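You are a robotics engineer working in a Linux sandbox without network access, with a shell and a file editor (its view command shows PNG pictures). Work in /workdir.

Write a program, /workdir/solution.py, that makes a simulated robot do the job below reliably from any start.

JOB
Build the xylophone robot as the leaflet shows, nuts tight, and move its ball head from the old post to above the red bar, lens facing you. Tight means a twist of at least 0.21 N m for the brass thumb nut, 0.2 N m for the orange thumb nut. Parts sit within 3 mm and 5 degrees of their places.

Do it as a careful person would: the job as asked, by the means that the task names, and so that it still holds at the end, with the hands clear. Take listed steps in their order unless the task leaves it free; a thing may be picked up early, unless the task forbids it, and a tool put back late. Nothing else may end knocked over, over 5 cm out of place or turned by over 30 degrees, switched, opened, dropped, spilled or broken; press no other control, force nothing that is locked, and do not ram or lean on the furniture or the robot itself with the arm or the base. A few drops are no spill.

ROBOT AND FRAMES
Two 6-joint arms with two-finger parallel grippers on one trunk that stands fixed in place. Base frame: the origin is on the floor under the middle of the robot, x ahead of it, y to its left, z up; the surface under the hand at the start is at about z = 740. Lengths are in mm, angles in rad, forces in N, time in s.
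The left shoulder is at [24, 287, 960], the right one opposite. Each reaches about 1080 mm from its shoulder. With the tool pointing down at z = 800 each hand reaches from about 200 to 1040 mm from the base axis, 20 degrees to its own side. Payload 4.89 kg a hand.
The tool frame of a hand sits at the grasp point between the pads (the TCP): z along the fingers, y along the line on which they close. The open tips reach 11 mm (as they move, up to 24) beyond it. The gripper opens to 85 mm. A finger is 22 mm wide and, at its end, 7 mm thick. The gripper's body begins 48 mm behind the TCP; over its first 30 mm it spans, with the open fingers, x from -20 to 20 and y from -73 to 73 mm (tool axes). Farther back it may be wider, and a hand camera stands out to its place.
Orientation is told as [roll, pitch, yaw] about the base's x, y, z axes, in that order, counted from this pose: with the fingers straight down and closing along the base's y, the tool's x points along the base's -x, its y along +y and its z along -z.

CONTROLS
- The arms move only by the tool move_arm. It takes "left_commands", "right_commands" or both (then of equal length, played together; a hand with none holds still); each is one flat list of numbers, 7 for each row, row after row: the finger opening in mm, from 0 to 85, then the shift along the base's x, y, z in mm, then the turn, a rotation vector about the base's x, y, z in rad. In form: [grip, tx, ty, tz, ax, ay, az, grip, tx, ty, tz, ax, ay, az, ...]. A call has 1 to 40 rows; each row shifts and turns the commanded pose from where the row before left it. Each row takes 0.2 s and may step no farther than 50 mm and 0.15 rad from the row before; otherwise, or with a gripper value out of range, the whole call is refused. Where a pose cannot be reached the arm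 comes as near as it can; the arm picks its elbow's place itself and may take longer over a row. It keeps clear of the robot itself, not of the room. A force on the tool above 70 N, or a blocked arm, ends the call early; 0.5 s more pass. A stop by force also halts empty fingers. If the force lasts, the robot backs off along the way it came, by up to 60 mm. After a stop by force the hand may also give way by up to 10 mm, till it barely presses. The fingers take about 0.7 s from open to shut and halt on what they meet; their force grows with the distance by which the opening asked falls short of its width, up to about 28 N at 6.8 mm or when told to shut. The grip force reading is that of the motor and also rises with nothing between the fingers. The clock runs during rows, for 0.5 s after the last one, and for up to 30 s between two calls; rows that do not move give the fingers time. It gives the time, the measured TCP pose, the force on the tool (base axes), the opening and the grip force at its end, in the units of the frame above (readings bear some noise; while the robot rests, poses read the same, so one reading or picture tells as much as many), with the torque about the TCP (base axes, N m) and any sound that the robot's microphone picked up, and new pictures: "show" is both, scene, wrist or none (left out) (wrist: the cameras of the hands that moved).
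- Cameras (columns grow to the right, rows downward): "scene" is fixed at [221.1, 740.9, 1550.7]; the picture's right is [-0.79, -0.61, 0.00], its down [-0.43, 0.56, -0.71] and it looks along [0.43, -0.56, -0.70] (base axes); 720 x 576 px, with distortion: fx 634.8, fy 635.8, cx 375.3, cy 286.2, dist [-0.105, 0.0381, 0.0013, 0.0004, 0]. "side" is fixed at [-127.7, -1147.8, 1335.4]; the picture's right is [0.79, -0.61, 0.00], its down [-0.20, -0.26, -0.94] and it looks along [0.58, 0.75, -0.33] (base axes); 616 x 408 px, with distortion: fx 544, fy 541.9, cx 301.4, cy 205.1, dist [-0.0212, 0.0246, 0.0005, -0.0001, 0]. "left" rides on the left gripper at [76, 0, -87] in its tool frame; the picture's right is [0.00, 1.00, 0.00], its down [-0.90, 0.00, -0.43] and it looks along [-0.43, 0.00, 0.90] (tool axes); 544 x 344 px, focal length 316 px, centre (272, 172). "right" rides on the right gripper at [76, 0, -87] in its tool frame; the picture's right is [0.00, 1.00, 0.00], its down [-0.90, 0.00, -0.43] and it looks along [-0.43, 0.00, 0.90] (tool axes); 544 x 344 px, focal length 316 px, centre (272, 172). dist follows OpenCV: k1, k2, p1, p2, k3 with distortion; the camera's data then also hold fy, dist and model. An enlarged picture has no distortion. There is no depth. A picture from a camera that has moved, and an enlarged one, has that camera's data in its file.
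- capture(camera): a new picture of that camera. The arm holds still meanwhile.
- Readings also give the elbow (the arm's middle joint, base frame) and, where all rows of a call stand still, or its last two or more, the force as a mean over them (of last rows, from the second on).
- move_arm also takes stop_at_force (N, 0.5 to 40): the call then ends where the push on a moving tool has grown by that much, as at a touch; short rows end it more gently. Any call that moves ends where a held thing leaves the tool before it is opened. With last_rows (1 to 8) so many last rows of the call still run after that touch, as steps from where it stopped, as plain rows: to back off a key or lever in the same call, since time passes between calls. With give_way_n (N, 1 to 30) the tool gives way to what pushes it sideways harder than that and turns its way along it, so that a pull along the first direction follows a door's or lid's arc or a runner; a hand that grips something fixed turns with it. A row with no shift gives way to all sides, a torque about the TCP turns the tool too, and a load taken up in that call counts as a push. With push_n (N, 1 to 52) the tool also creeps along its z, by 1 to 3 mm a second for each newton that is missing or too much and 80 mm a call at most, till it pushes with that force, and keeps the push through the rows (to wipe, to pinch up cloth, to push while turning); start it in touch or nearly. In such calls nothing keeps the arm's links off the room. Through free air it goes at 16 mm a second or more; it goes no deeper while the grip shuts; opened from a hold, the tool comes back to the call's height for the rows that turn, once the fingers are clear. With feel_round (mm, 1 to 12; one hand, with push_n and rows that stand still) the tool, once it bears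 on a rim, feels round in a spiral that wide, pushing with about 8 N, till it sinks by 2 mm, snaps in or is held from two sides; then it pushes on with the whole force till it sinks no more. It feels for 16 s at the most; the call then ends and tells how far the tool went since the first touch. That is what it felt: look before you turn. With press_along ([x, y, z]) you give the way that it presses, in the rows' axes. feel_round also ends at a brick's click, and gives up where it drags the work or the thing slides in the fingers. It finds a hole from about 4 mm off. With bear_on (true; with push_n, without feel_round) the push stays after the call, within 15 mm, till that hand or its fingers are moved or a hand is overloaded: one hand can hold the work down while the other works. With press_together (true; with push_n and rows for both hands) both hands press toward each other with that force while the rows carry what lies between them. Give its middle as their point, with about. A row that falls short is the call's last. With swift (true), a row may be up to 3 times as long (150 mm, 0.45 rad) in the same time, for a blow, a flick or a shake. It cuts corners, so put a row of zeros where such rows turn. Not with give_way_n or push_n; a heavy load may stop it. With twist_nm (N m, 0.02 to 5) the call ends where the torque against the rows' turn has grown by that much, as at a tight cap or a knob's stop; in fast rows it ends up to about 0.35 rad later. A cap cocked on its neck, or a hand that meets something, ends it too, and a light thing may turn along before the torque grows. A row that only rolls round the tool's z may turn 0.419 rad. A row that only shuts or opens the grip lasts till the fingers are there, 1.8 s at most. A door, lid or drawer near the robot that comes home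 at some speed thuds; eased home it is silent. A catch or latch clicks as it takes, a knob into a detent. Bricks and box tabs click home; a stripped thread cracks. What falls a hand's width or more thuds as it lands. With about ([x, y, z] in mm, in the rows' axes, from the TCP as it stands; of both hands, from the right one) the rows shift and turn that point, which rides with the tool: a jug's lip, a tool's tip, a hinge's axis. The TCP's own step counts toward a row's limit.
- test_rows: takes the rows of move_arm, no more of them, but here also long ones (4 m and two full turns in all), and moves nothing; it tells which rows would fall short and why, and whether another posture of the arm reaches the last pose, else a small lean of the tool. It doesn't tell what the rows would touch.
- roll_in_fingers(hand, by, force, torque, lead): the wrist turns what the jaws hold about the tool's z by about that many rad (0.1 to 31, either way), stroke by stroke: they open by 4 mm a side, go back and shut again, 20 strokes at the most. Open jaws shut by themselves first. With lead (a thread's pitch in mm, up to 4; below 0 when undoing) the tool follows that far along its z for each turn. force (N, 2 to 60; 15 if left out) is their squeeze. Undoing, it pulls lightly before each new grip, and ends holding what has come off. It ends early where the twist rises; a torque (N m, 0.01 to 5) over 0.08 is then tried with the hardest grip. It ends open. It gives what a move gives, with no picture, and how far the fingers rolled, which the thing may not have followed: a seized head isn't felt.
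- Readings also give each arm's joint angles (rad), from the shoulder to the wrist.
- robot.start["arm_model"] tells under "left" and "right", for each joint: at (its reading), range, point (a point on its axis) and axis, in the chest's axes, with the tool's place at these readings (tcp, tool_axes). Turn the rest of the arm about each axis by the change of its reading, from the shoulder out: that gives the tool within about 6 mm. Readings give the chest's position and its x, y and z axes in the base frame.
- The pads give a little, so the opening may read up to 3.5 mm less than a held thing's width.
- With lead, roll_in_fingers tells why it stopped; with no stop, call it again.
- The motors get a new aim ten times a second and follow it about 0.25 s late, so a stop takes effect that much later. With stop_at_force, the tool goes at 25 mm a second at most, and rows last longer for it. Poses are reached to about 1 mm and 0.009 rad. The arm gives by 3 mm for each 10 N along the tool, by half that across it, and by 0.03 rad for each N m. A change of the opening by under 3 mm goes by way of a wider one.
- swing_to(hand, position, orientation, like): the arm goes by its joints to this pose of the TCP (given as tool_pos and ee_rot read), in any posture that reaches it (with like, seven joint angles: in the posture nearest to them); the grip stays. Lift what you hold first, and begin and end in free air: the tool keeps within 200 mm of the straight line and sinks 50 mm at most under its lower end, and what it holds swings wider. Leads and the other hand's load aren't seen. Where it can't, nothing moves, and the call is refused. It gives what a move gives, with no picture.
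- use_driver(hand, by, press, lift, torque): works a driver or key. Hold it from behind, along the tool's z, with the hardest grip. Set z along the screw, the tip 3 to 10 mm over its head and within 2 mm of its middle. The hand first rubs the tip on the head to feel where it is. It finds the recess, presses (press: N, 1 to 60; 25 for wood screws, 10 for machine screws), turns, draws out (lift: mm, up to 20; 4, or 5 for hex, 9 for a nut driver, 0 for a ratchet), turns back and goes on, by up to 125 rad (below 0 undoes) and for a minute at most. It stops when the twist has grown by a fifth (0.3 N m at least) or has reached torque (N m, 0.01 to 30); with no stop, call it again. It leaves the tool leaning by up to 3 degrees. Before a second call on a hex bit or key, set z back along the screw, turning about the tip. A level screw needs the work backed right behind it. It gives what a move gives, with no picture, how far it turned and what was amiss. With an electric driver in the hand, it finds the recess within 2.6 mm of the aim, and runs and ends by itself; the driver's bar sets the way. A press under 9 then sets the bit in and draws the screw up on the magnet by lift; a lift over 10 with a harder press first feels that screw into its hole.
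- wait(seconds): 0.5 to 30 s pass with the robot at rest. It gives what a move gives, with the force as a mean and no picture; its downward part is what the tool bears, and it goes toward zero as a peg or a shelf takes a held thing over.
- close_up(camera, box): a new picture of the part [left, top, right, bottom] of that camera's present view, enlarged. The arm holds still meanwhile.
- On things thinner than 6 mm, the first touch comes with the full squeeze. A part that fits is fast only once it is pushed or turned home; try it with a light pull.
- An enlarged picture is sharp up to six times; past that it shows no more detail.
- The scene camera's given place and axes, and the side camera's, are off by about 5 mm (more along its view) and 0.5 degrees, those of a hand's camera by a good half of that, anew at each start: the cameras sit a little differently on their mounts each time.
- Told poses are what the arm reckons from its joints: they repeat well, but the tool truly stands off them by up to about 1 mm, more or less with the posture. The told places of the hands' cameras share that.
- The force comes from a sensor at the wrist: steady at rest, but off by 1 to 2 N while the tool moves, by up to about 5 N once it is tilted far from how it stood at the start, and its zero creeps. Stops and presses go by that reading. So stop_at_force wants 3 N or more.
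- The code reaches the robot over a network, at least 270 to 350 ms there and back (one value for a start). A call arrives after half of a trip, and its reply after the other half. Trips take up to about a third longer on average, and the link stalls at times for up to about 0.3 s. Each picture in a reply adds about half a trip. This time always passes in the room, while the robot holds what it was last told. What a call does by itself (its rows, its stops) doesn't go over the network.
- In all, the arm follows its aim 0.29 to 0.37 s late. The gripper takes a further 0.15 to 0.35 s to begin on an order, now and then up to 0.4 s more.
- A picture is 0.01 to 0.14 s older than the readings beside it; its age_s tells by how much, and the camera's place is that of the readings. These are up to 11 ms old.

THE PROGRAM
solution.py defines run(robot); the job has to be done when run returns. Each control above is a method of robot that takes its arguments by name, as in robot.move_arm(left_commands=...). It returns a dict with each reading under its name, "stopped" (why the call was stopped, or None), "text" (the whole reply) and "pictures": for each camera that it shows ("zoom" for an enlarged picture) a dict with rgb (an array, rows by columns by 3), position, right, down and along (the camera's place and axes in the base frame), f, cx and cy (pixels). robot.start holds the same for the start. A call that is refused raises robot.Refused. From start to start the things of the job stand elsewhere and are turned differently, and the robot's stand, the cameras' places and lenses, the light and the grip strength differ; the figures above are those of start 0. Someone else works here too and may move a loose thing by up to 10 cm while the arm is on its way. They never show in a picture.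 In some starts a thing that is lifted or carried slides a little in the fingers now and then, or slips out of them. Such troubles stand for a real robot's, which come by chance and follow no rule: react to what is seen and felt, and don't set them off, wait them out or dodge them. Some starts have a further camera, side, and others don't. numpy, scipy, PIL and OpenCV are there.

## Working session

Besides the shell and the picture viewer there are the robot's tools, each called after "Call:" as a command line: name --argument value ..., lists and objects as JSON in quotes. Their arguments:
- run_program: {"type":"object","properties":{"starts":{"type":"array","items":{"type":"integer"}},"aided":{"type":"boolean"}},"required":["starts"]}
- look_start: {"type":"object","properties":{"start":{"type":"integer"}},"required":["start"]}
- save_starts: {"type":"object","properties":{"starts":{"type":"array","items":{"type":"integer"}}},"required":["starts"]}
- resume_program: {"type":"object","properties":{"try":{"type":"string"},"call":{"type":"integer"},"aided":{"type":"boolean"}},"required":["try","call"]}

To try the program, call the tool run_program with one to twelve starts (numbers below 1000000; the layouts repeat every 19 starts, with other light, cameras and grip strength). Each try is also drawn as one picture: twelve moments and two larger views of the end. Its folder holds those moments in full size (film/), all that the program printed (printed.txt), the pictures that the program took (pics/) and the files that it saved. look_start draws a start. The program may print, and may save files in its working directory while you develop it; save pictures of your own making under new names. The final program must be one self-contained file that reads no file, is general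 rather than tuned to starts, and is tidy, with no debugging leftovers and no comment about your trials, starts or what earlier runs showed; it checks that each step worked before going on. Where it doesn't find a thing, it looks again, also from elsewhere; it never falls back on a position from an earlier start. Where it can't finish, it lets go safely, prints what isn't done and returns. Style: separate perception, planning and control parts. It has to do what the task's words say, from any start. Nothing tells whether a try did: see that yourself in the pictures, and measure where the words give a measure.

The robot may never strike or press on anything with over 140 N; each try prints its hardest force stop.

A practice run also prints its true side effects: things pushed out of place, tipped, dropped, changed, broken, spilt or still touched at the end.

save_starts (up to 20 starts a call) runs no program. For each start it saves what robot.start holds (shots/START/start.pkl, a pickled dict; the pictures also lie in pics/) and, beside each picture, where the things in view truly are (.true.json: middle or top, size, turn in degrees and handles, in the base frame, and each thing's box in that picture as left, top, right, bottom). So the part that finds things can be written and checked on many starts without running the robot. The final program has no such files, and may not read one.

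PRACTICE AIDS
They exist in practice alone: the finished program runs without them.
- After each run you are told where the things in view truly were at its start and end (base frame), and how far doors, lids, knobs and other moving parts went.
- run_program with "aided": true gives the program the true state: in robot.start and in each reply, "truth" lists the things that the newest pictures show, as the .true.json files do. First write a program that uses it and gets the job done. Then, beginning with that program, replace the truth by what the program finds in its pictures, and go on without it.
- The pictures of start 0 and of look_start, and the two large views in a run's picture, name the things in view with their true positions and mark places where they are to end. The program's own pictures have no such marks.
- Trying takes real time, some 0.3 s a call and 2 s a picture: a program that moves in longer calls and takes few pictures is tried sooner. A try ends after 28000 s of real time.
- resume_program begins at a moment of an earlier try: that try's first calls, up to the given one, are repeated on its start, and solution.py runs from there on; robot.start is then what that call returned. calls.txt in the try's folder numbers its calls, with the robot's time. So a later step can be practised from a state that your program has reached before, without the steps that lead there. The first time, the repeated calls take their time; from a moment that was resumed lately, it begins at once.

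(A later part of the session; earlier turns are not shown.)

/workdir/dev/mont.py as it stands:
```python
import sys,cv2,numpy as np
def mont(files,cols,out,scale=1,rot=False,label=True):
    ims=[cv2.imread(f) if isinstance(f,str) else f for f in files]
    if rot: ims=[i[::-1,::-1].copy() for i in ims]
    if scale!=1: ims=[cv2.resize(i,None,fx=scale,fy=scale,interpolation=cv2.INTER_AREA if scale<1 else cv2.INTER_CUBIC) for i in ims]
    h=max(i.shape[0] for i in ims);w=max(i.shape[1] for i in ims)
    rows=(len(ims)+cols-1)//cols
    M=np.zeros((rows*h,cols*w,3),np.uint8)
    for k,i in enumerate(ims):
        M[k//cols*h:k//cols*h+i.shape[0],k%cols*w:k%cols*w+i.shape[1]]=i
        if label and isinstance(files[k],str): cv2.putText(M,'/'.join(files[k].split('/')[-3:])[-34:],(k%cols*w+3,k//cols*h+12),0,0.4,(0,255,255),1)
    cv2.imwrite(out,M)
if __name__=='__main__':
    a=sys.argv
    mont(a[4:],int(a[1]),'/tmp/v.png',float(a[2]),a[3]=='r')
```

View /tmp/v.png

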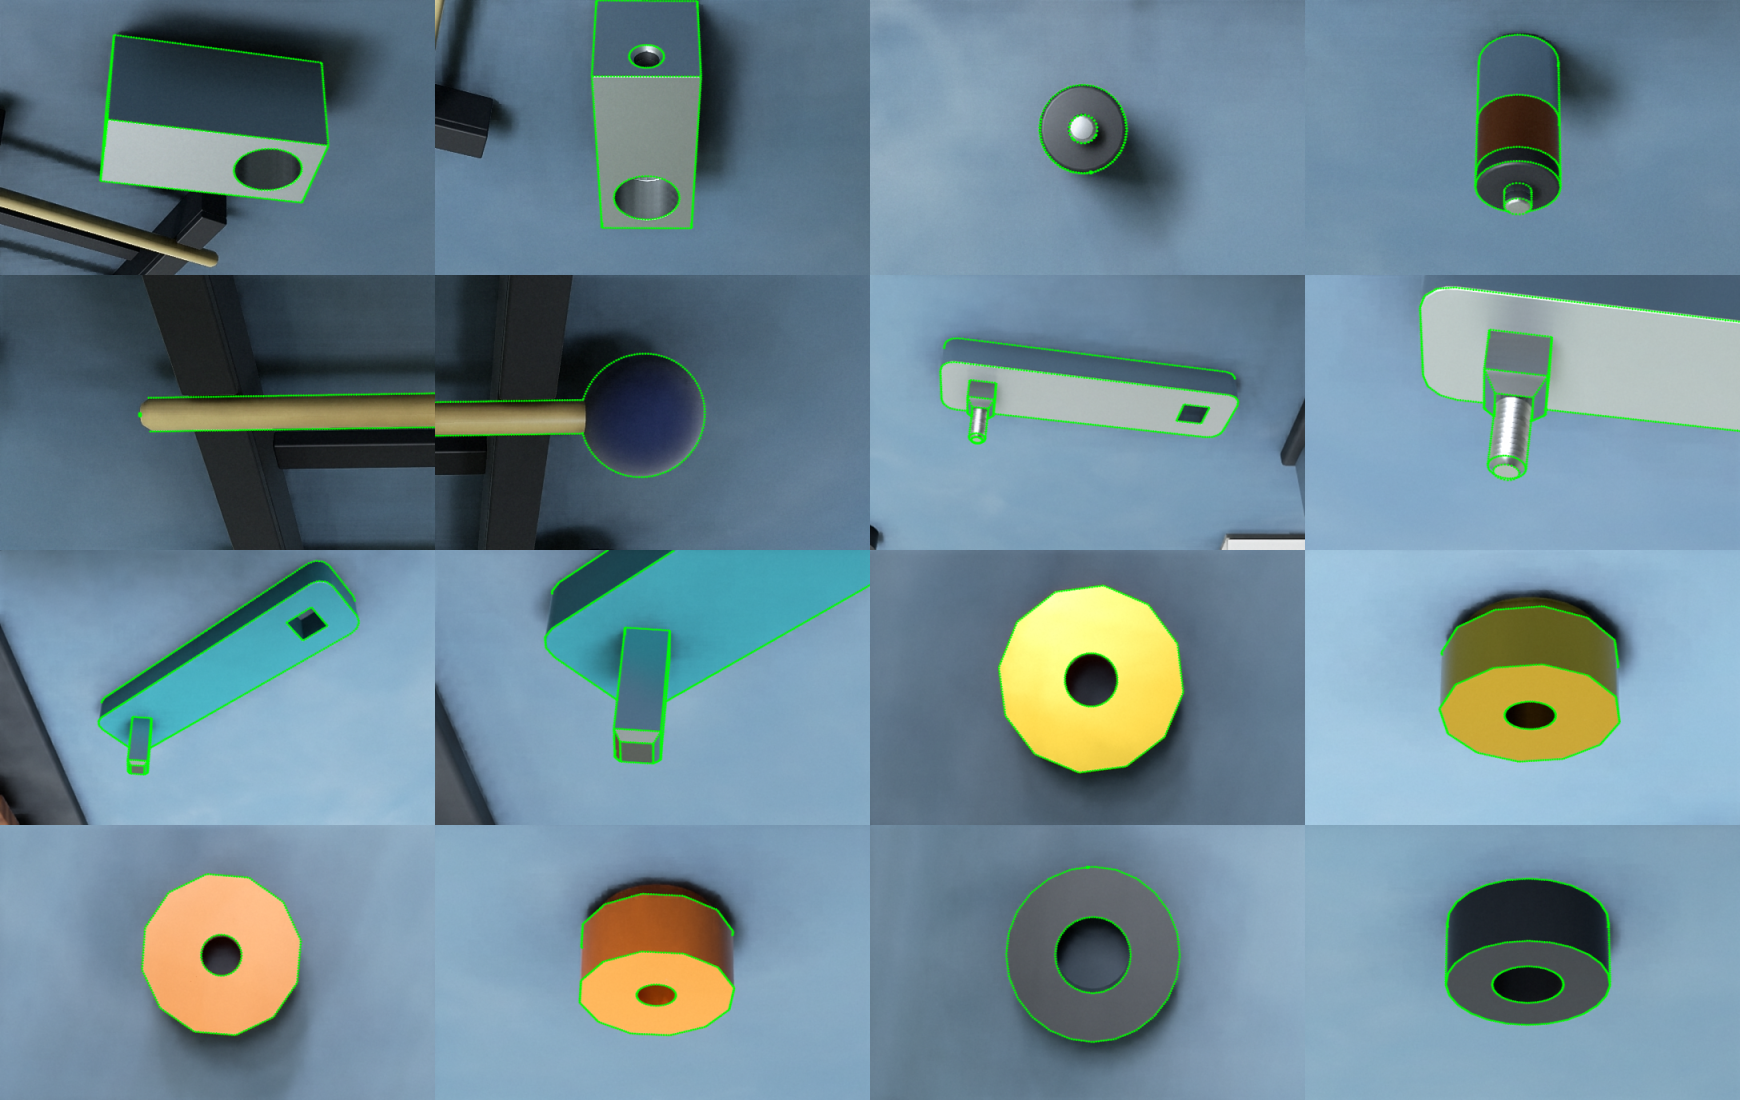

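```bash
cd /workdir; cat > dev/lib1.py <<'E'
import numpy as np, cv2, pickle
from scipy.spatial.transform import Rotation as Rot
R0=np.diag([-1.,1.,-1.])
def rot(rpy): return Rot.from_euler('xyz',rpy)
def tip(w): return 24.5-57.15+np.sqrt(57.15**2-(w/2-5.4)**2)
class Bot:
    def __init__(s,robot):
        s.r=robot; s.last=robot.start
        s.grip={h:(85. if robot.start[h+'_gripper_width']>80 else 0 if robot.start[h+'_grip_force']>10 else robot.start[h+'_gripper_width']) for h in('left','right')}
    def show(s,h,r,tag=''):
        s.last=r
        print(tag,h,r['time'],'p',r[h+'_tool_pos'],'r',r[h+'_ee_rot'],'F',r[h+'_contact_force'],'M',r[h+'_ft_torque'],'w',r[h+'_gripper_width'],r[h+'_grip_force'],'stop',r['stopped'],{k:v for k,v in r.items() if not k.startswith(('left','right','chest')) and k not in('text','pictures','truth','time','stopped')})
        ex=[l for l in r['text'].split('\n') if not l.startswith(('left','right','chest','time'))]
        if ex: print('    TEXT',ex)
    def go(s,h,p=None,rpy=None,grip=None,step=45,hold=0,d=None,**kw):
        p0=np.array(s.last[h+'_tool_pos']); Ra=rot(s.last[h+'_ee_rot'])
        if d is None: d=np.zeros(3) if p is None else np.array(p,float)-p0
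        d=np.array(d,float); R=Ra if rpy is None else rot(rpy)
        if grip is not None: s.grip[h]=grip
        w=(R*Ra.inv()).as_rotvec()
        n=int(max(1,np.ceil(np.linalg.norm(d)/step),np.ceil(np.linalg.norm(w)/0.14)))
        rows=[s.grip[h],*(d/n),*(w/n)]*n+[s.grip[h],0,0,0,0,0,0]*hold
        r=s.r.move_arm(**{h+'_commands':[float(x) for x in rows]},**kw)
        s.show(h,r,f'go {p} {np.round(d,1)} {kw}'); return r
    def wait(s,h,t=0.5): s.show(h,s.r.wait(seconds=t),'wait')
    def pix(s,pic,P):
        d=np.array(P)-pic['position']; z=d@pic['along']
        return np.array([pic['cx']+pic['f']*(d@pic['right'])/z,pic['cy']+pic['f']*(d@pic['down'])/z])
    def shot(s,h,name):
        r=s.r.capture(camera=h); p=r['pictures'][h]; s.save(name,p,h); return p
    def save(s,name,p,h):
        pickle.dump(dict(pic=p,pos=s.last.get(h+'_tool_pos'),rpy=s.last.get(h+'_ee_rot'),w=s.last.get(h+'_gripper_width')),open(name+'.pkl','wb'))
        cv2.imwrite(name+'.png',p['rgb'][:,:,::-1])
    def zoom(s,h,P,rad,name):
        R=rot(s.last[h+'_ee_rot']).as_matrix()@R0
        full=dict(position=np.array(s.last[h+'_tool_pos'])+R@[76,0,-87],right=R@[0,1,0],down=R@[-.9026,0,-.4305],along=R@[-.4305,0,.9026],f=316,cx=272,cy=172)
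        c=s.pix(full,P); z=(np.array(P)-full['position'])@full['along']
        H,W=344,544
        hh=min(172,max(rad*full['f']/z,H/12)); hw=hh*W/H
        c=np.clip(c,[hw,hh],[W-hw,H-hh])
        r=s.r.close_up(camera=h,box=[float(c[0]-hw),float(c[1]-hh),float(c[0]+hw),float(c[1]+hh)])
        p=r['pictures']['zoom']; s.save(name,p,h); return p
    def held(s,h,name,dz=20,rad=35):
        R=rot(s.last[h+'_ee_rot']).as_matrix()@R0
        s.zoom(h,np.array(s.last[h+'_tool_pos'])+R[:,2]*dz,rad,name)
    def aim(s,h,P,dist,rpy,v=120,**kw):
        R=rot(rpy).as_matrix()@R0
        d=np.array([-.43,0,.903])+(v-172)/316*np.array([-.903,0,-.43]); d/=np.linalg.norm(d)
        cam=np.array(P)-dist*(R@d)
        s.go(h,cam-R@np.array([76,0,-87.]),rpy,**kw)
E
cat dev/lib1.py > solution.py; cat >> solution.py <<'E'
def run(robot):
    b=Bot(robot); h='left'
    b.go(h,[677.9,402.8,830],[0,0,0.30],grip=45)
    b.go(h,[677.9,402.8,740+8+tip(28)],[0,0,0.30])
    b.go(h,grip=0); b.wait(h)
    b.go(h,d=[0,0,80]); b.held(h,'car_held')
    b.go(h,[560,60,1000],[-1.3,0,0])
    b.go('right',[560,-190,900],[0,-1.15,np.pi/2]); b.zoom('right',[560,35,993],35,'car_under')
    b.go('right',[520,-400,1050],[0,0,0])
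    b.go(h,[738,115.7,880],[0,0,0]); b.held(h,'car_held2')
    z=779+8+tip(28)
    b.go(h,[738,115.7,z+15],[0,0,0]); b.held(h,'car_above',30,45); b.wait(h)
    b.go(h,d=[0,0,-20],stop_at_force=6,step=3); b.wait(h)
    b.go(h,push_n=15,hold=8); b.wait(h)
    b.go(h,push_n=30,hold=8); b.wait(h); b.held(h,'car_in',30,45)
    b.go(h,d=[0,0,6],step=1,stop_at_force=5); b.wait(h)
    b.go(h,push_n=30,hold=8); b.wait(h)
    b.go(h,grip=45); b.go(h,d=[0,0,70]); b.zoom(h,[738,115.7,800],40,'car_done')
    # solenoid
    b.go(h,[748.3,269.8,860],[0,0,0],grip=35)
    b.go(h,[748.3,269.8,740+21+tip(18)],[0,0,0])
    b.go(h,grip=0); b.go(h,d=[0,0,90]); b.held(h,'sol_held')
    z=810+21+tip(18)
    b.go(h,[754.5,115.7,z+20],[0,0,0]);b.go(h,[754.5,115.7,z+4],[0,0,0]); b.held(h,'sol_above',35,35); b.wait(h)
    b.go(h,d=[0,0,-25],stop_at_force=6,step=3); b.wait(h)
    b.go(h,push_n=15,hold=8); b.wait(h); b.held(h,'sol_in',30,35)
    b.go(h,d=[0,0,6],step=1,stop_at_force=5); b.wait(h)
    b.go(h,push_n=20,hold=8); b.wait(h)
    b.go(h,grip=35); b.go(h,d=[0,0,60]); b.zoom(h,[738,115.7,810],40,'sol_done')
    # mallet
    u=np.array([np.cos(-.038),np.sin(-.038),0]); t=np.array([711.6,274.6,757]); g=t-70*u
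    b.go(h,[g[0],g[1],880],[0,0,-.038],grip=25)
    b.go(h,[g[0],g[1],757-8+tip(6)],[0,0,-.038]); b.go(h,grip=0); b.go(h,d=[0,0,90]); b.shot(h,'mal_held')
    z=802-8+tip(6)
    b.go(h,[707.5-70-8,115.7,z+30],[0,0,0]);b.go(h,[707.5-70-8,115.7,z],[0,0,0]); b.zoom(h,[705,115.7,802],20,'mal_before'); b.wait(h)
    b.go(h,d=[35,0,0],stop_at_force=6,step=3); b.wait(h)
    b.go(h,push_n=12,press_along=[1,0,0],hold=10); b.wait(h)
    b.go(h,push_n=20,press_along=[1,0,0],hold=10); b.wait(h)
    b.go(h,d=[-6,0,0],step=1,stop_at_force=5); b.wait(h)
    b.go(h,push_n=20,press_along=[1,0,0],hold=10); b.wait(h)
    b.go(h,grip=25); b.go(h,d=[0,0,80]); b.shot(h,'mal_done')
E
```

```text
(no output)
```

Call:
run_program --starts '[0]' --aided true

```text
start 0: the program ran to its end; ended at 127 s after 72 calls; force stops 0; side effects: none; picture: runs/008_start0/film.png
truly, at the start (base frame, mm): neck column middle [796.0, -100.0, 767.0], turned 95.0 degrees; lower neck link middle [724.0, -340.0, 758.0], turned -100.0 degrees; upper neck link middle [468.0, -219.0, 758.0], turned 35.0 degrees; head collar middle [854.0, -477.0, 746.0], turned -106.0 degrees; ball head middle [740.0, -221.0, 832.0], turned 180.0 degrees; striker carriage middle [885.0, 444.0, 755.0], turned 137.0 degrees; striker solenoid middle [791.0, 103.0, 760.0], turned 140.0 degrees; striker mallet middle [647.0, 215.0, 757.0], turned -92.0 degrees; striker carriage middle [367.0, 315.0, 755.0], turned 115.0 degrees; striker solenoid middle [760.0, 174.0, 760.0], turned -57.0 degrees; striker mallet middle [649.0, 277.0, 757.0], turned -92.0 degrees; striker carriage middle [678.0, 403.0, 755.0], turned -73.0 degrees; striker solenoid middle [749.0, 269.0, 760.0], turned 153.0 degrees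; striker mallet middle [652.0, 339.0, 757.0], turned -92.0 degrees; brass thumb nut middle [627.0, -420.0, 747.0], turned -157.0 degrees; orange thumb nut middle [699.0, -509.0, 747.0], turned -49.0 degrees
truly, at the end (base frame, mm): neck column middle [796.0, -100.0, 767.0], turned 95.0 degrees; lower neck link middle [724.0, -340.0, 758.0], turned -100.0 degrees; upper neck link middle [468.0, -219.0, 758.0], turned 35.0 degrees; head collar middle [854.0, -477.0, 746.0], turned -106.0 degrees; ball head middle [740.0, -221.0, 832.0], turned 180.0 degrees; striker carriage middle [885.0, 444.0, 755.0], turned 137.0 degrees; striker solenoid middle [791.0, 103.0, 760.0], turned 140.0 degrees; striker mallet middle [647.0, 215.0, 757.0], turned -92.0 degrees; striker carriage middle [367.0, 315.0, 755.0], turned 115.0 degrees; striker solenoid middle [760.0, 174.0, 760.0], turned -57.0 degrees; striker mallet middle [676.0, 115.0, 801.0], turned -90.0 degrees; striker carriage middle [739.0, 115.0, 795.0], turned -90.0 degrees; striker solenoid middle [755.0, 115.0, 815.0], turned 153.0 degrees; striker mallet middle [652.0, 339.0, 757.0], turned -92.0 degrees; brass thumb nut middle [627.0, -420.0, 747.0], turned -157.0 degrees; orange thumb nut middle [699.0, -509.0, 747.0], turned -49.0 degrees
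e {}
go None [ 0.  0. 90.] {} left 94.7 p [641.6, 277.6, 863.0] r [-0.002, 0.004, -0.036] F [0.1, 0.1, -0.4] M [-0.03, 0.01, -0.02] w 5.6 26.0 stop None {}
go [629.5, 115.7, np.float64(848.4495840615324)] [ -12.1 -161.9  -14.6] {} left 97.0 p [629.5, 115.9, 848.3] r [0.003, 0.003, -0.003] F [0.4, 0.0, -0.1] M [-0.02, 0.05, -0.02] w 5.6 25.7 stop None {}
go [629.5, 115.7, np.float64(818.4495840615324)] [  0.   -0.2 -29.9] {} left 98.4 p [630.0, 115.7, 818.9] r [-0.002, -0.004, 0.003] F [0.0, -0.1, 0.3] M [-0.01, -0.01, -0.01] w 5.6 25.3 stop None {}
wait left 100.4 p [629.9, 115.6, 818.5] r [0.0, -0.002, 0.002] F [0.1, -0.2, 0.2] M [0.01, 0.0, -0.02] w 5.6 26.5 stop None {}
go None [35.  0.  0.] {'stop_at_force': 6} left 103.9 p [664.5, 116.1, 818.2] r [0.0, -0.002, 0.002] F [-0.3, -0.1, -0.3] M [-0.02, -0.05, -0.03] w 5.6 26.3 stop None {}
wait left 105.3 p [664.5, 116.1, 818.2] r [0.0, -0.002, 0.002] F [0.1, -0.1, -0.6] M [-0.01, 0.01, -0.02] w 5.6 25.7 stop None {}
go None [0. 0. 0.] {'push_n': 12, 'press_along': [1, 0, 0]} left 108.5 p [669.7, 115.4, 818.0] r [0.0, 0.009, 0.0] F [-12.5, -0.9, 0.8] M [0.0, 0.17, -0.06] w 5.6 25.8 stop None {}
wait left 109.9 p [669.8, 115.5, 818.1] r [0.0, 0.009, 0.0] F [-12.5, -0.9, 0.7] M [0.01, 0.16, -0.04] w 5.6 25.9 stop None {}
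go None [0. 0. 0.] {'push_n': 20, 'press_along': [1, 0, 0]} left 113.2 p [679.2, 115.2, 817.5] r [0.0, 0.011, 0.002] F [-13.0, -0.1, 1.0] M [0.02, 0.16, -0.01] w 5.6 25.9 stop None {}
wait left 114.5 p [679.3, 115.2, 817.6] r [0.0, 0.011, 0.002] F [-12.6, -0.3, 1.2] M [0.05, 0.17, -0.02] w 5.6 25.6 stop None {}
go None [-6.  0.  0.] {'stop_at_force': 5} left 116.8 p [678.7, 116.4, 817.7] r [-0.002, 0.0, 0.001] F [0.3, -0.4, -2.1] M [0.05, 0.13, 0.0] w 5.6 25.8 stop None {}
wait left 118.1 p [678.6, 116.4, 817.7] r [-0.002, 0.0, 0.001] F [0.3, -0.5, -1.8] M [0.06, 0.14, 0.0] w 5.6 25.8 stop None {}
go None [0. 0. 0.] {'push_n': 20, 'press_along': [1, 0, 0]} left 121.4 p [691.0, 115.5, 817.8] r [0.0, 0.009, 0.001] F [-12.8, 1.2, 1.9] M [-0.01, 0.17, 0.03] w 5.6 25.5 stop None {}
wait left 122.7 p [691.0, 115.4, 817.9] r [0.0, 0.009, 0.001] F [-12.7, 0.9, 1.8] M [0.0, 0.17, 0.03] w 5.6 26.6 stop None {}
go None [0. 0. 0.] {} left 125.1 p [690.8, 115.4, 817.9] r [0.0, 0.01, 0.001] F [0.1, -0.3, -0.1] M [0.04, 0.01, -0.02] w 24.8 0.1 stop None {}
go None [ 0.  0. 80.] {} left 126.6 p [694.3, 115.9, 898.8] r [-0.004, -0.003, 0.002] F [0.2, 0.0, -0.6] M [-0.01, 0.04, -0.02] w 24.8 0.0 stop None {}
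```

```bash
cd /workdir; R=runs/008_start0; head -42 $R/printed.txt | sed 's/np.float64//g; s/stop None {}//' | cut -c1-260; python3 dev/mont.py 3 1 n $R/car_{held,under,above,in,done}.png $R/sol_{held,above,in,done}.png $R/mal_{held,before,done}.png
```

```text
go [677.9, 402.8, 830] [ 138.2  249.8 -290. ] {} left 3.0 p [677.9, 403.5, 830.1] r [0.003, 0.002, 0.299] F [-0.2, 0.0, -0.4] M [0.0, -0.04, 0.0] w 45.2 0.1 
go [677.9, 402.8, (771.8492256584105)] [  0.   -0.7 -58.3] {} left 4.5 p [677.2, 402.6, 772.0] r [-0.004, -0.002, 0.298] F [0.3, 0.3, 0.3] M [-0.05, 0.03, -0.01] w 45.2 0.1 
go None [0. 0. 0.] {} left 7.0 p [677.2, 402.8, 771.9] r [-0.004, -0.003, 0.298] F [0.0, 0.3, 0.2] M [-0.01, 0.03, -0.03] w 28.1 27.7 
wait left 8.4 p [677.2, 402.8, 771.9] r [-0.004, -0.003, 0.298] F [-0.2, 0.5, 0.0] M [-0.03, 0.01, -0.01] w 28.1 27.7 
go None [ 0.  0. 80.] {} left 9.9 p [677.5, 402.8, 851.5] r [-0.005, -0.002, 0.298] F [-0.4, 0.2, -1.4] M [-0.04, -0.07, -0.04] w 28.1 28.1 
go [560, 60, 1000] [-117.5 -342.8  148.5] {} left 13.5 p [559.5, 59.8, 1000.0] r [-1.297, 0.002, 0.004] F [-1.5, -1.3, -0.5] M [0.08, -0.04, 0.16] w 28.1 27.8 
go [560, -190, 900] [   8.2  173.8 -130.7] {} right 17.4 p [560.9, -190.1, 900.8] r [-0.009, -1.154, 1.581] F [0.1, -0.3, -1.4] M [0.1, 0.07, -0.01] w 85.2 0.1 
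go [520, -400, 1050] [ -40.9 -209.9  149.2] {} right 21.8 p [519.6, -400.0, 1050.7] r [-0.002, -0.002, 0.0] F [-0.3, 0.2, 0.2] M [-0.02, -0.05, -0.02] w 85.2 0.1 
go [738, 115.7, 880] [ 178.7   55.9 -119.9] {} left 25.0 p [738.5, 115.8, 880.0] r [0.0, 0.0, -0.002] F [-0.2, 0.2, -1.2] M [-0.05, -0.01, -0.03] w 28.1 28.0 
go [738, 115.7, (825.8492256584105)] [ -0.5  -0.1 -54.2] {} left 27.0 p [738.0, 115.4, 826.1] r [0.002, 0.0, -0.002] F [0.1, 0.1, -0.7] M [-0.04, 0.02, -0.01] w 28.1 27.6 
wait left 28.9 p [738.3, 115.5, 825.2] r [0.002, 0.002, -0.002] F [0.0, 0.2, -1.0] M [-0.04, 0.01, 0.0] w 28.1 27.8 
go None [  0.   0. -20.] {'stop_at_force': 6} left 31.3 p [738.2, 115.5, 811.8] r [0.0, -0.002, -0.002] F [-0.5, 0.7, 1.7] M [-0.11, -0.04, 0.02] w 28.1 27.4 stop stopped in row 7 (left hand): the force on the tool changed by as much as was asked; the commande
    TEXT ["stopped in row 7 (left hand): the force on the tool changed by as much as was asked; the commanded pose now lies on the row's line, as far along as the tool got"]
wait left 32.7 p [738.2, 115.5, 811.8] r [0.0, 0.0, -0.002] F [0.2, 0.4, 0.5] M [-0.11, -0.02, 0.0] w 28.1 28.4 
go None [0. 0. 0.] {'push_n': 15} left 35.6 p [738.2, 115.6, 811.7] r [-0.001, -0.002, -0.002] F [-3.6, 1.7, 12.7] M [-0.11, 0.03, 0.03] w 28.1 28.3 
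wait left 37.0 p [738.2, 115.6, 811.7] r [-0.001, -0.002, -0.002] F [-3.4, 1.9, 12.6] M [-0.12, 0.04, 0.02] w 28.1 27.4 
go None [0. 0. 0.] {'push_n': 30} left 39.9 p [739.3, 115.3, 803.6] r [0.0, -0.004, -0.002] F [-5.0, 2.6, 30.1] M [-0.03, 0.12, 0.0] w 28.1 27.5 
wait left 41.2 p [739.3, 115.3, 803.6] r [0.0, -0.004, -0.002] F [-4.8, 2.8, 30.0] M [-0.08, 0.13, 0.02] w 28.1 28.1 
go None [0. 0. 6.] {'stop_at_force': 5} left 43.3 p [739.3, 115.3, 803.7] r [0.0, 0.0, -0.002] F [-0.4, 0.3, 1.6] M [-0.1, -0.15, 0.03] w 28.1 27.7 stop stopped in row 3 (left hand): the force on the tool changed by as much as was asked; the commanded pose now
    TEXT ["stopped in row 3 (left hand): the force on the tool changed by as much as was asked; the commanded pose now lies on the row's line, as far along as the tool got"]
wait left 44.7 p [738.2, 115.4, 803.8] r [0.0, 0.0, -0.002] F [1.8, 0.3, -0.1] M [-0.09, -0.06, 0.01] w 28.1 27.6 
go None [0. 0. 0.] {'push_n': 30} left 47.5 p [738.2, 115.4, 803.7] r [0.0, -0.004, -0.002] F [-7.6, 3.3, 28.5] M [0.0, 0.18, 0.02] w 28.1 27.4 
wait left 48.9 p [738.2, 115.4, 803.7] r [0.0, -0.004, -0.002] F [-7.8, 3.3, 28.7] M [0.01, 0.17, 0.0] w 28.1 28.0 
go None [0. 0. 0.] {} left 51.8 p [738.3, 115.4, 803.7] r [0.0, 0.0, -0.002] F [-0.1, 0.4, 0.0] M [-0.04, -0.02, 0.0] w 45.6 0.0 
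go None [ 0.  0. 70.] {} left 53.3 p [737.9, 115.5, 858.9] r [0.0, 0.0, -0.002] F [-0.1, 0.0, -0.5] M [-0.01, 0.0, -0.04] w 45.6 0.1 
go [748.3, 269.8, 860] [ 10.4 154.3   1.1] {} left 55.8 p [748.1, 269.8, 859.8] r [-0.002, 0.0, -0.002] F [0.3, -0.2, -0.1] M [0.01, 0.04, -0.01] w 35.6 0.1 
go [748.3, 269.8, (785.3865014705495)] [  0.2   0.  -74.4] {} left 57.2 p [749.1, 269.8, 786.0] r [0.0, 0.002, 0.007] F [-0.1, 0.4, 0.6] M [-0.06, -0.02, -0.01] w 35.6 0.2 
go None [0. 0. 0.] {} left 59.1 p [749.1, 269.8, 785.6] r [0.0, 0.002, 0.007] F [0.1, -0.1, 0.3] M [-0.02, -0.01, -0.02] w 17.6 27.8 
go None [ 0.  0. 90.] {} left 60.5 p [748.9, 269.9, 875.7] r [0.0, 0.002, 0.007] F [-0.2, 0.5, -0.9] M [-0.08, -0.01, -0.02] w 17.6 27.8 
go [754.5, 115.7, (875.3865014705495)] [   5.6 -154.2   -0.3] {} left 63.0 p [754.3, 115.7, 875.6] r [0.0, 0.004, -0.002] F [0.2, 0.6, -0.5] M [-0.09, 0.05, 0.0] w 17.6 28.0 
go [754.5, 115.7, (859.3865014705495)] [  0.2   0.  -16.2] {} left 64.3 p [754.1, 115.6, 859.2] r [0.005, -0.004, -0.002] F [-0.1, 0.1, -0.4] M [0.0, -0.02, 0.0] w 17.6 27.5 
wait left 66.2 p [754.1, 115.5, 859.3] r [0.005, -0.004, -0.002] F [0.0, 0.2, 0.0] M [-0.03, -0.01, 0.0] w 17.6 27.3 
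go None [  0.   0. -25.] {'stop_at_force': 6} left 68.9 p [754.2, 115.6, 840.7] r [0.005, -0.004, -0.002] F [0.0, -0.1, 0.9] M [0.0, -0.04, 0.0] w 17.6 27.3 stop stopped in row 9 (left hand): the force on the tool changed by as much as was asked; the commanded
    TEXT ["stopped in row 9 (left hand): the force on the tool changed by as much as was asked; the commanded pose now lies on the row's line, as far along as the tool got"]
wait left 70.2 p [754.2, 115.6, 840.7] r [0.005, -0.004, -0.002] F [0.1, -0.4, 0.6] M [0.04, 0.0, -0.01] w 17.6 28.2 
go None [0. 0. 0.] {'push_n': 15} left 73.1 p [755.1, 115.7, 840.3] r [0.002, -0.008, -0.002] F [-1.9, -0.2, 13.7] M [-0.07, 0.0, -0.01] w 17.6 27.8 
wait left 74.5 p [755.3, 115.7, 840.3] r [0.002, -0.008, -0.002] F [-1.3, -0.4, 13.5] M [-0.02, 0.01, -0.02] w 17.6 27.5 
go None [0. 0. 6.] {'stop_at_force': 5} left 77.3 p [755.0, 115.7, 840.5] r [0.004, -0.004, -0.002] F [-0.3, 0.1, 2.5] M [0.0, -0.01, -0.01] w 17.6 28.1 
wait left 78.7 p [755.0, 115.7, 840.5] r [0.004, -0.004, -0.002] F [0.0, 0.1, 2.6] M [-0.01, 0.0, -0.01] w 17.6 27.5 
go None [0. 0. 0.] {'push_n': 20} left 81.5 p [755.5, 115.6, 838.2] r [0.002, -0.01, -0.001] F [-0.5, 0.8, 18.0] M [-0.02, 0.03, -0.02] w 17.6 28.0 
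wait left 82.9 p [755.6, 115.6, 838.2] r [0.002, -0.01, -0.001] F [-0.3, 0.5, 18.2] M [0.01, 0.02, -0.01] w 17.6 28.4 
go None [0. 0. 0.] {} left 85.4 p [755.6, 115.6, 838.3] r [0.002, -0.01, -0.001] F [-0.2, 0.2, 0.3] M [-0.03, -0.02, 0.0] w 34.8 0.1 
```

View /tmp/v.png

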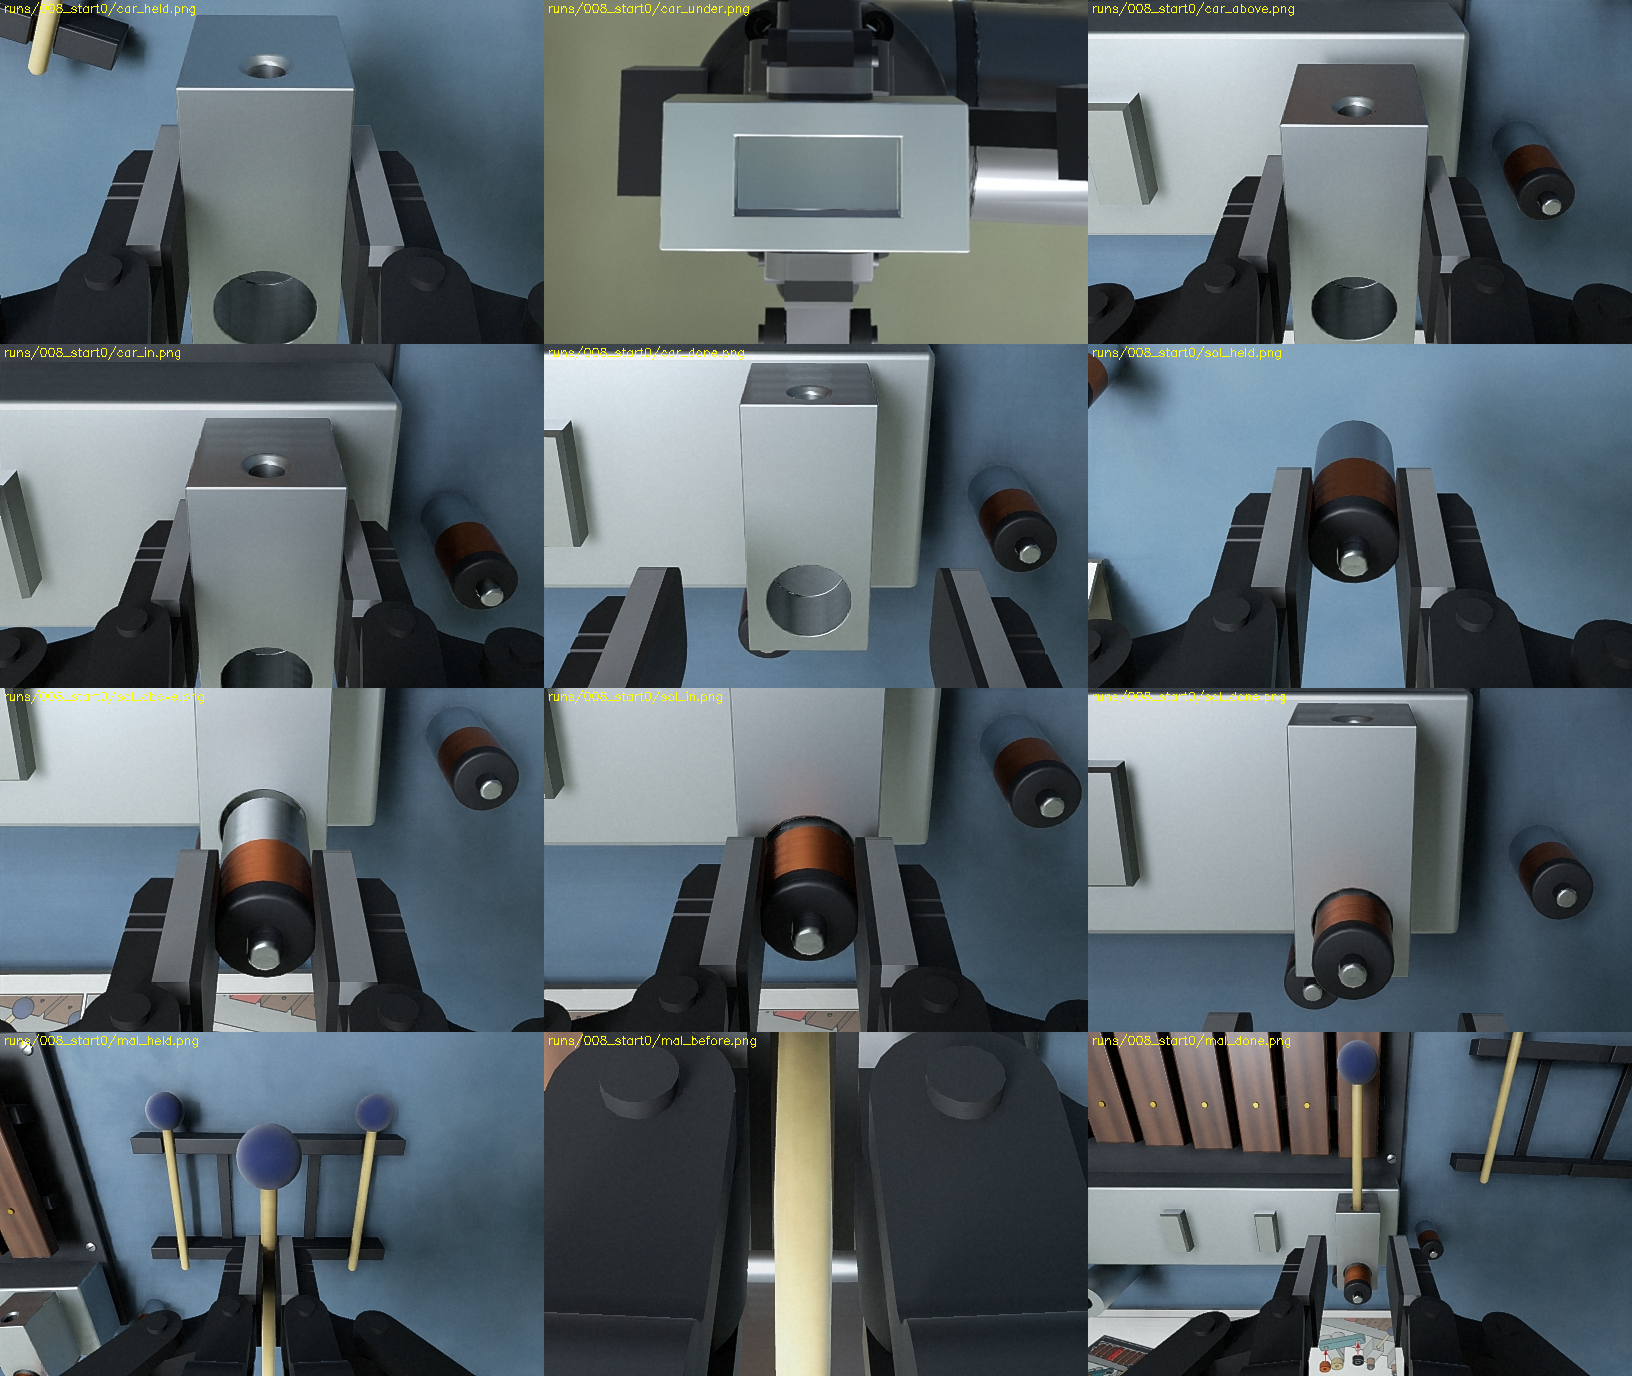

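```bash
cd /workdir; cat dev/lib1.py > solution.py; cat >> solution.py <<'E'
def run(robot):
    b=Bot(robot); h='right'
    b.go('left',[450,520,1100],[0,0,0])
    P=np.array([736.2,-115.2,740])
    def pick(x,y,yaw,ztip,w,name):
        b.go(h,[x,y,930],[0,0,yaw],grip=min(85,w+14)); b.go(h,[x,y,ztip+tip(w)+15],[0,0,yaw]); b.go(h,[x,y,ztip+tip(w)],[0,0,yaw])
        b.go(h,grip=0); b.go(h,[x,y,940],[0,0,yaw]); b.held(h,name+'_held',20,45)
    def place(x,y,yaw,ztip,w,above,name,push=10):
        z=ztip+tip(w)
        b.go(h,[x,y,max(940,z+above+10)],[0,0,yaw]); b.go(h,[x,y,z+above],[0,0,yaw]); b.go(h,[x,y,z+above],[0,0,yaw]); b.held(h,name+'_above',30,40)
        print('expected z',z)
        b.go(h,d=[0,0,-above-4],stop_at_force=8,step=4)
        if push:
            b.go(h,d=[0,0,-3.5],step=1,hold=2); b.go(h,d=[0,0,3.5],step=1,hold=2); b.go(h,d=[0,0,1.5],step=1,hold=2);b.go(h,d=[0,0,1.5],step=1,hold=2); b.go(h,d=[0,0,-6],stop_at_force=8,step=2)
    def leave(w,name):
        b.go(h,grip=min(85,w+14)); b.go(h,d=[0,0,50]); b.held(h,name+'_done',70,45)
    def screw(lead,tq):
        for i in range(6):
            r=robot.roll_in_fingers(hand=h,by=31,lead=lead,torque=tq); b.show(h,r,'roll')
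            if r['stopped'] or 'tight' in r['text']: break
        b.grip[h]=b.last[h+'_gripper_width']
    pick(796.2,-98.7,0,775,32,'colu'); place(P[0],P[1],0,779.5+35,32,86,'colu'); leave(32,'colu')
    a=-1.737; g=15
    pick(731.35+g*np.cos(a),-297.3+g*np.sin(a),a+np.pi,742,28,'low'); place(P[0]-g*.7071,P[1]-g*.7071,np.pi/4,834.5+2,28,30,'low'); leave(28,'low')
    pick(627.6,-419.4,0,743,30,'br'); place(P[0],P[1],0,860+3,30,6,'br',0); screw(1.25,0.3); leave(30,'br')
    a=0.62
    pick(433.84+g*np.cos(a),-243.2+g*np.sin(a),a-np.pi,742,28,'up'); place(P[0]-60-g*.7071,P[1]-60+g*.7071,-np.pi/4,846.5+2,28,28,'up'); leave(28,'up')
    pick(854.2,-476.3,0,742,28,'col'); place(P[0]-120,P[1],0,858.5+2,28,29,'col'); leave(28,'col')
    pick(699.7,-508.5,0,743,26,'or'); place(P[0]-60,P[1]-60,0,870.5+3,26,6,'or',0); screw(1.0,0.3); leave(26,'or')
    x,y=P[0]+4,P[1]-106
    b.go(h,[x,y,950],[0,0,-np.pi/2],grip=75); b.go(h,[x,y,829-14+tip(56)],[0,0,-np.pi/2]); b.go(h,grip=0); b.go(h,d=[0,0,4],step=1,hold=2);b.go(h,d=[0,0,20],step=4,hold=2); b.go(h,d=[0,0,110]); b.held(h,'head_held',10,45)
    place(P[0]-120,P[1],0,870.5+23-14,56,18,'head'); leave(56,'head')
    b.go(h,[520,-200,1000],[0,-0.5,0]); b.shot(h,'end')
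E
```

```text
(no output)
```

Call:
run_program --starts '[0]' --aided true

```text
start 0: the program ran to its end; ended at 580 s after 133 calls; force stops 0; side effects: none; picture: runs/009_start0/film.png
truly, at the start (base frame, mm): neck column middle [796.0, -100.0, 767.0], turned 95.0 degrees; lower neck link middle [724.0, -340.0, 758.0], turned -100.0 degrees; upper neck link middle [468.0, -219.0, 758.0], turned 35.0 degrees; head collar middle [854.0, -477.0, 746.0], turned -106.0 degrees; ball head middle [740.0, -221.0, 832.0], turned 180.0 degrees; striker carriage middle [885.0, 444.0, 755.0], turned 137.0 degrees; striker solenoid middle [791.0, 103.0, 760.0], turned 140.0 degrees; striker mallet middle [647.0, 215.0, 757.0], turned -92.0 degrees; striker carriage middle [367.0, 315.0, 755.0], turned 115.0 degrees; striker solenoid middle [760.0, 174.0, 760.0], turned -57.0 degrees; striker mallet middle [649.0, 277.0, 757.0], turned -92.0 degrees; striker carriage middle [678.0, 403.0, 755.0], turned -73.0 degrees; striker solenoid middle [749.0, 269.0, 760.0], turned 153.0 degrees; striker mallet middle [652.0, 339.0, 757.0], turned -92.0 degrees; brass thumb nut middle [627.0, -420.0, 747.0], turned -157.0 degrees; orange thumb nut middle [699.0, -509.0, 747.0], turned -49.0 degrees
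truly, at the end (base frame, mm): neck column middle [736.0, -115.0, 807.0], turned 95.0 degrees; lower neck link middle [706.0, -146.0, 853.0], turned -136.0 degrees; upper neck link middle [481.0, -196.0, 758.0], turned 72.0 degrees; head collar middle [614.0, -115.0, 778.0], turned -123.0 degrees; ball head middle [684.0, -142.0, 795.0], turned -116.0 degrees; striker carriage middle [885.0, 444.0, 755.0], turned 137.0 degrees; striker solenoid middle [791.0, 103.0, 760.0], turned 140.0 degrees; striker mallet middle [647.0, 215.0, 757.0], turned -92.0 degrees; striker carriage middle [367.0, 315.0, 755.0], turned 115.0 degrees; striker solenoid middle [760.0, 174.0, 760.0], turned -57.0 degrees; striker mallet middle [649.0, 277.0, 757.0], turned -92.0 degrees; striker carriage middle [678.0, 403.0, 755.0], turned -73.0 degrees; striker solenoid middle [749.0, 269.0, 760.0], turned 153.0 degrees; striker mallet middle [652.0, 339.0, 757.0], turned -92.0 degrees; brass thumb nut middle [736.0, -116.0, 854.0], turned 33.0 degrees; orange thumb nut middle [675.0, -175.0, 866.0], turned 167.0 degrees
838.2] r [0.0, 0.0, -1.571] F [0.6, 0.0, -0.9] M [0.02, 0.09, -0.02] w 55.5 27.6 stop None {}
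go None [ 0.  0. 20.] {} right 552.8 p [740.3, -221.3, 859.1] r [0.0, 0.0, -1.571] F [0.5, -0.1, -0.8] M [0.02, 0.07, -0.02] w 55.5 27.9 stop None {}
go None [  0.   0. 110.] {} right 554.5 p [740.1, -221.3, 968.9] r [0.0, 0.0, -1.571] F [0.1, 0.0, -1.3] M [0.01, 0.04, -0.01] w 55.5 28.0 stop None {}
go [np.float64(616.2), np.float64(-115.2), 940] [-123.9  106.1  -28.9] {} right 558.6 p [616.5, -115.8, 939.9] r [0.002, -0.002, -0.002] F [0.4, -0.3, -1.2] M [0.06, 0.06, 0.0] w 55.5 28.0 stop None {}
go [np.float64(616.2), np.float64(-115.2), np.float64(917.341546938531)] [ -0.3   0.6 -22.6] {} right 559.9 p [616.2, -115.1, 917.7] r [0.002, -0.002, -0.002] F [0.1, 0.0, -0.4] M [0.0, 0.0, 0.0] w 55.5 28.2 stop None {}
go [np.float64(616.2), np.float64(-115.2), np.float64(917.341546938531)] [ 0.  -0.1 -0.4] {} right 561.1 p [616.5, -115.0, 917.2] r [-0.003, 0.005, 0.007] F [0.5, 0.1, -0.6] M [-0.03, 0.08, 0.01] w 55.5 27.7 stop None {}
expected z 899.341546938531
go None [  0.   0. -22.] {'stop_at_force': 8} right 563.9 p [616.4, -115.2, 895.2] r [-0.003, 0.005, 0.007] F [-0.4, -0.5, -0.2] M [0.07, -0.05, -0.01] w 55.5 27.1 stop None {}
go None [ 0.   0.  -3.5] {} right 566.2 p [616.2, -115.2, 891.3] r [-0.003, 0.005, 0.007] F [0.2, 0.0, -0.4] M [0.0, 0.02, 0.0] w 55.5 27.8 stop None {}
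go None [0.  0.  3.5] {} right 568.4 p [616.4, -115.2, 894.7] r [-0.003, 0.005, 0.007] F [0.6, -0.4, -0.7] M [0.07, 0.09, -0.02] w 55.5 27.7 stop None {}
go None [0.  0.  1.5] {} right 570.3 p [616.4, -115.2, 896.8] r [-0.003, 0.005, 0.007] F [0.2, 0.1, -0.7] M [-0.01, 0.02, 0.02] w 55.5 27.6 stop None {}
go None [0.  0.  1.5] {} right 572.1 p [616.3, -115.1, 897.8] r [-0.003, 0.005, 0.007] F [0.2, 0.0, -1.1] M [0.01, 0.02, 0.0] w 55.5 28.0 stop None {}
go None [ 0.  0. -6.] {'stop_at_force': 8} right 574.0 p [616.7, -115.1, 891.9] r [-0.003, 0.005, 0.007] F [-0.1, 0.0, -0.4] M [0.01, -0.02, 0.01] w 55.5 28.0 stop None {}
go None [0. 0. 0.] {} right 575.9 p [616.6, -115.1, 891.8] r [-0.003, 0.005, 0.007] F [0.2, -0.2, 0.5] M [0.05, 0.03, 0.0] w 70.0 0.0 stop None {}
go None [ 0.  0. 50.] {} right 577.3 p [616.2, -115.0, 941.9] r [-0.003, 0.004, 0.007] F [-0.1, 0.1, 0.0] M [-0.02, -0.01, 0.01] w 70.0 0.0 stop None {}
go [520, -200, 1000] [-96.2 -85.   58.1] {} right 579.7 p [520.1, -200.1, 999.9] r [0.003, -0.503, -0.007] F [-0.1, -0.9, 0.0] M [0.11, 0.02, 0.09] w 70.0 0.1 stop None {}
```

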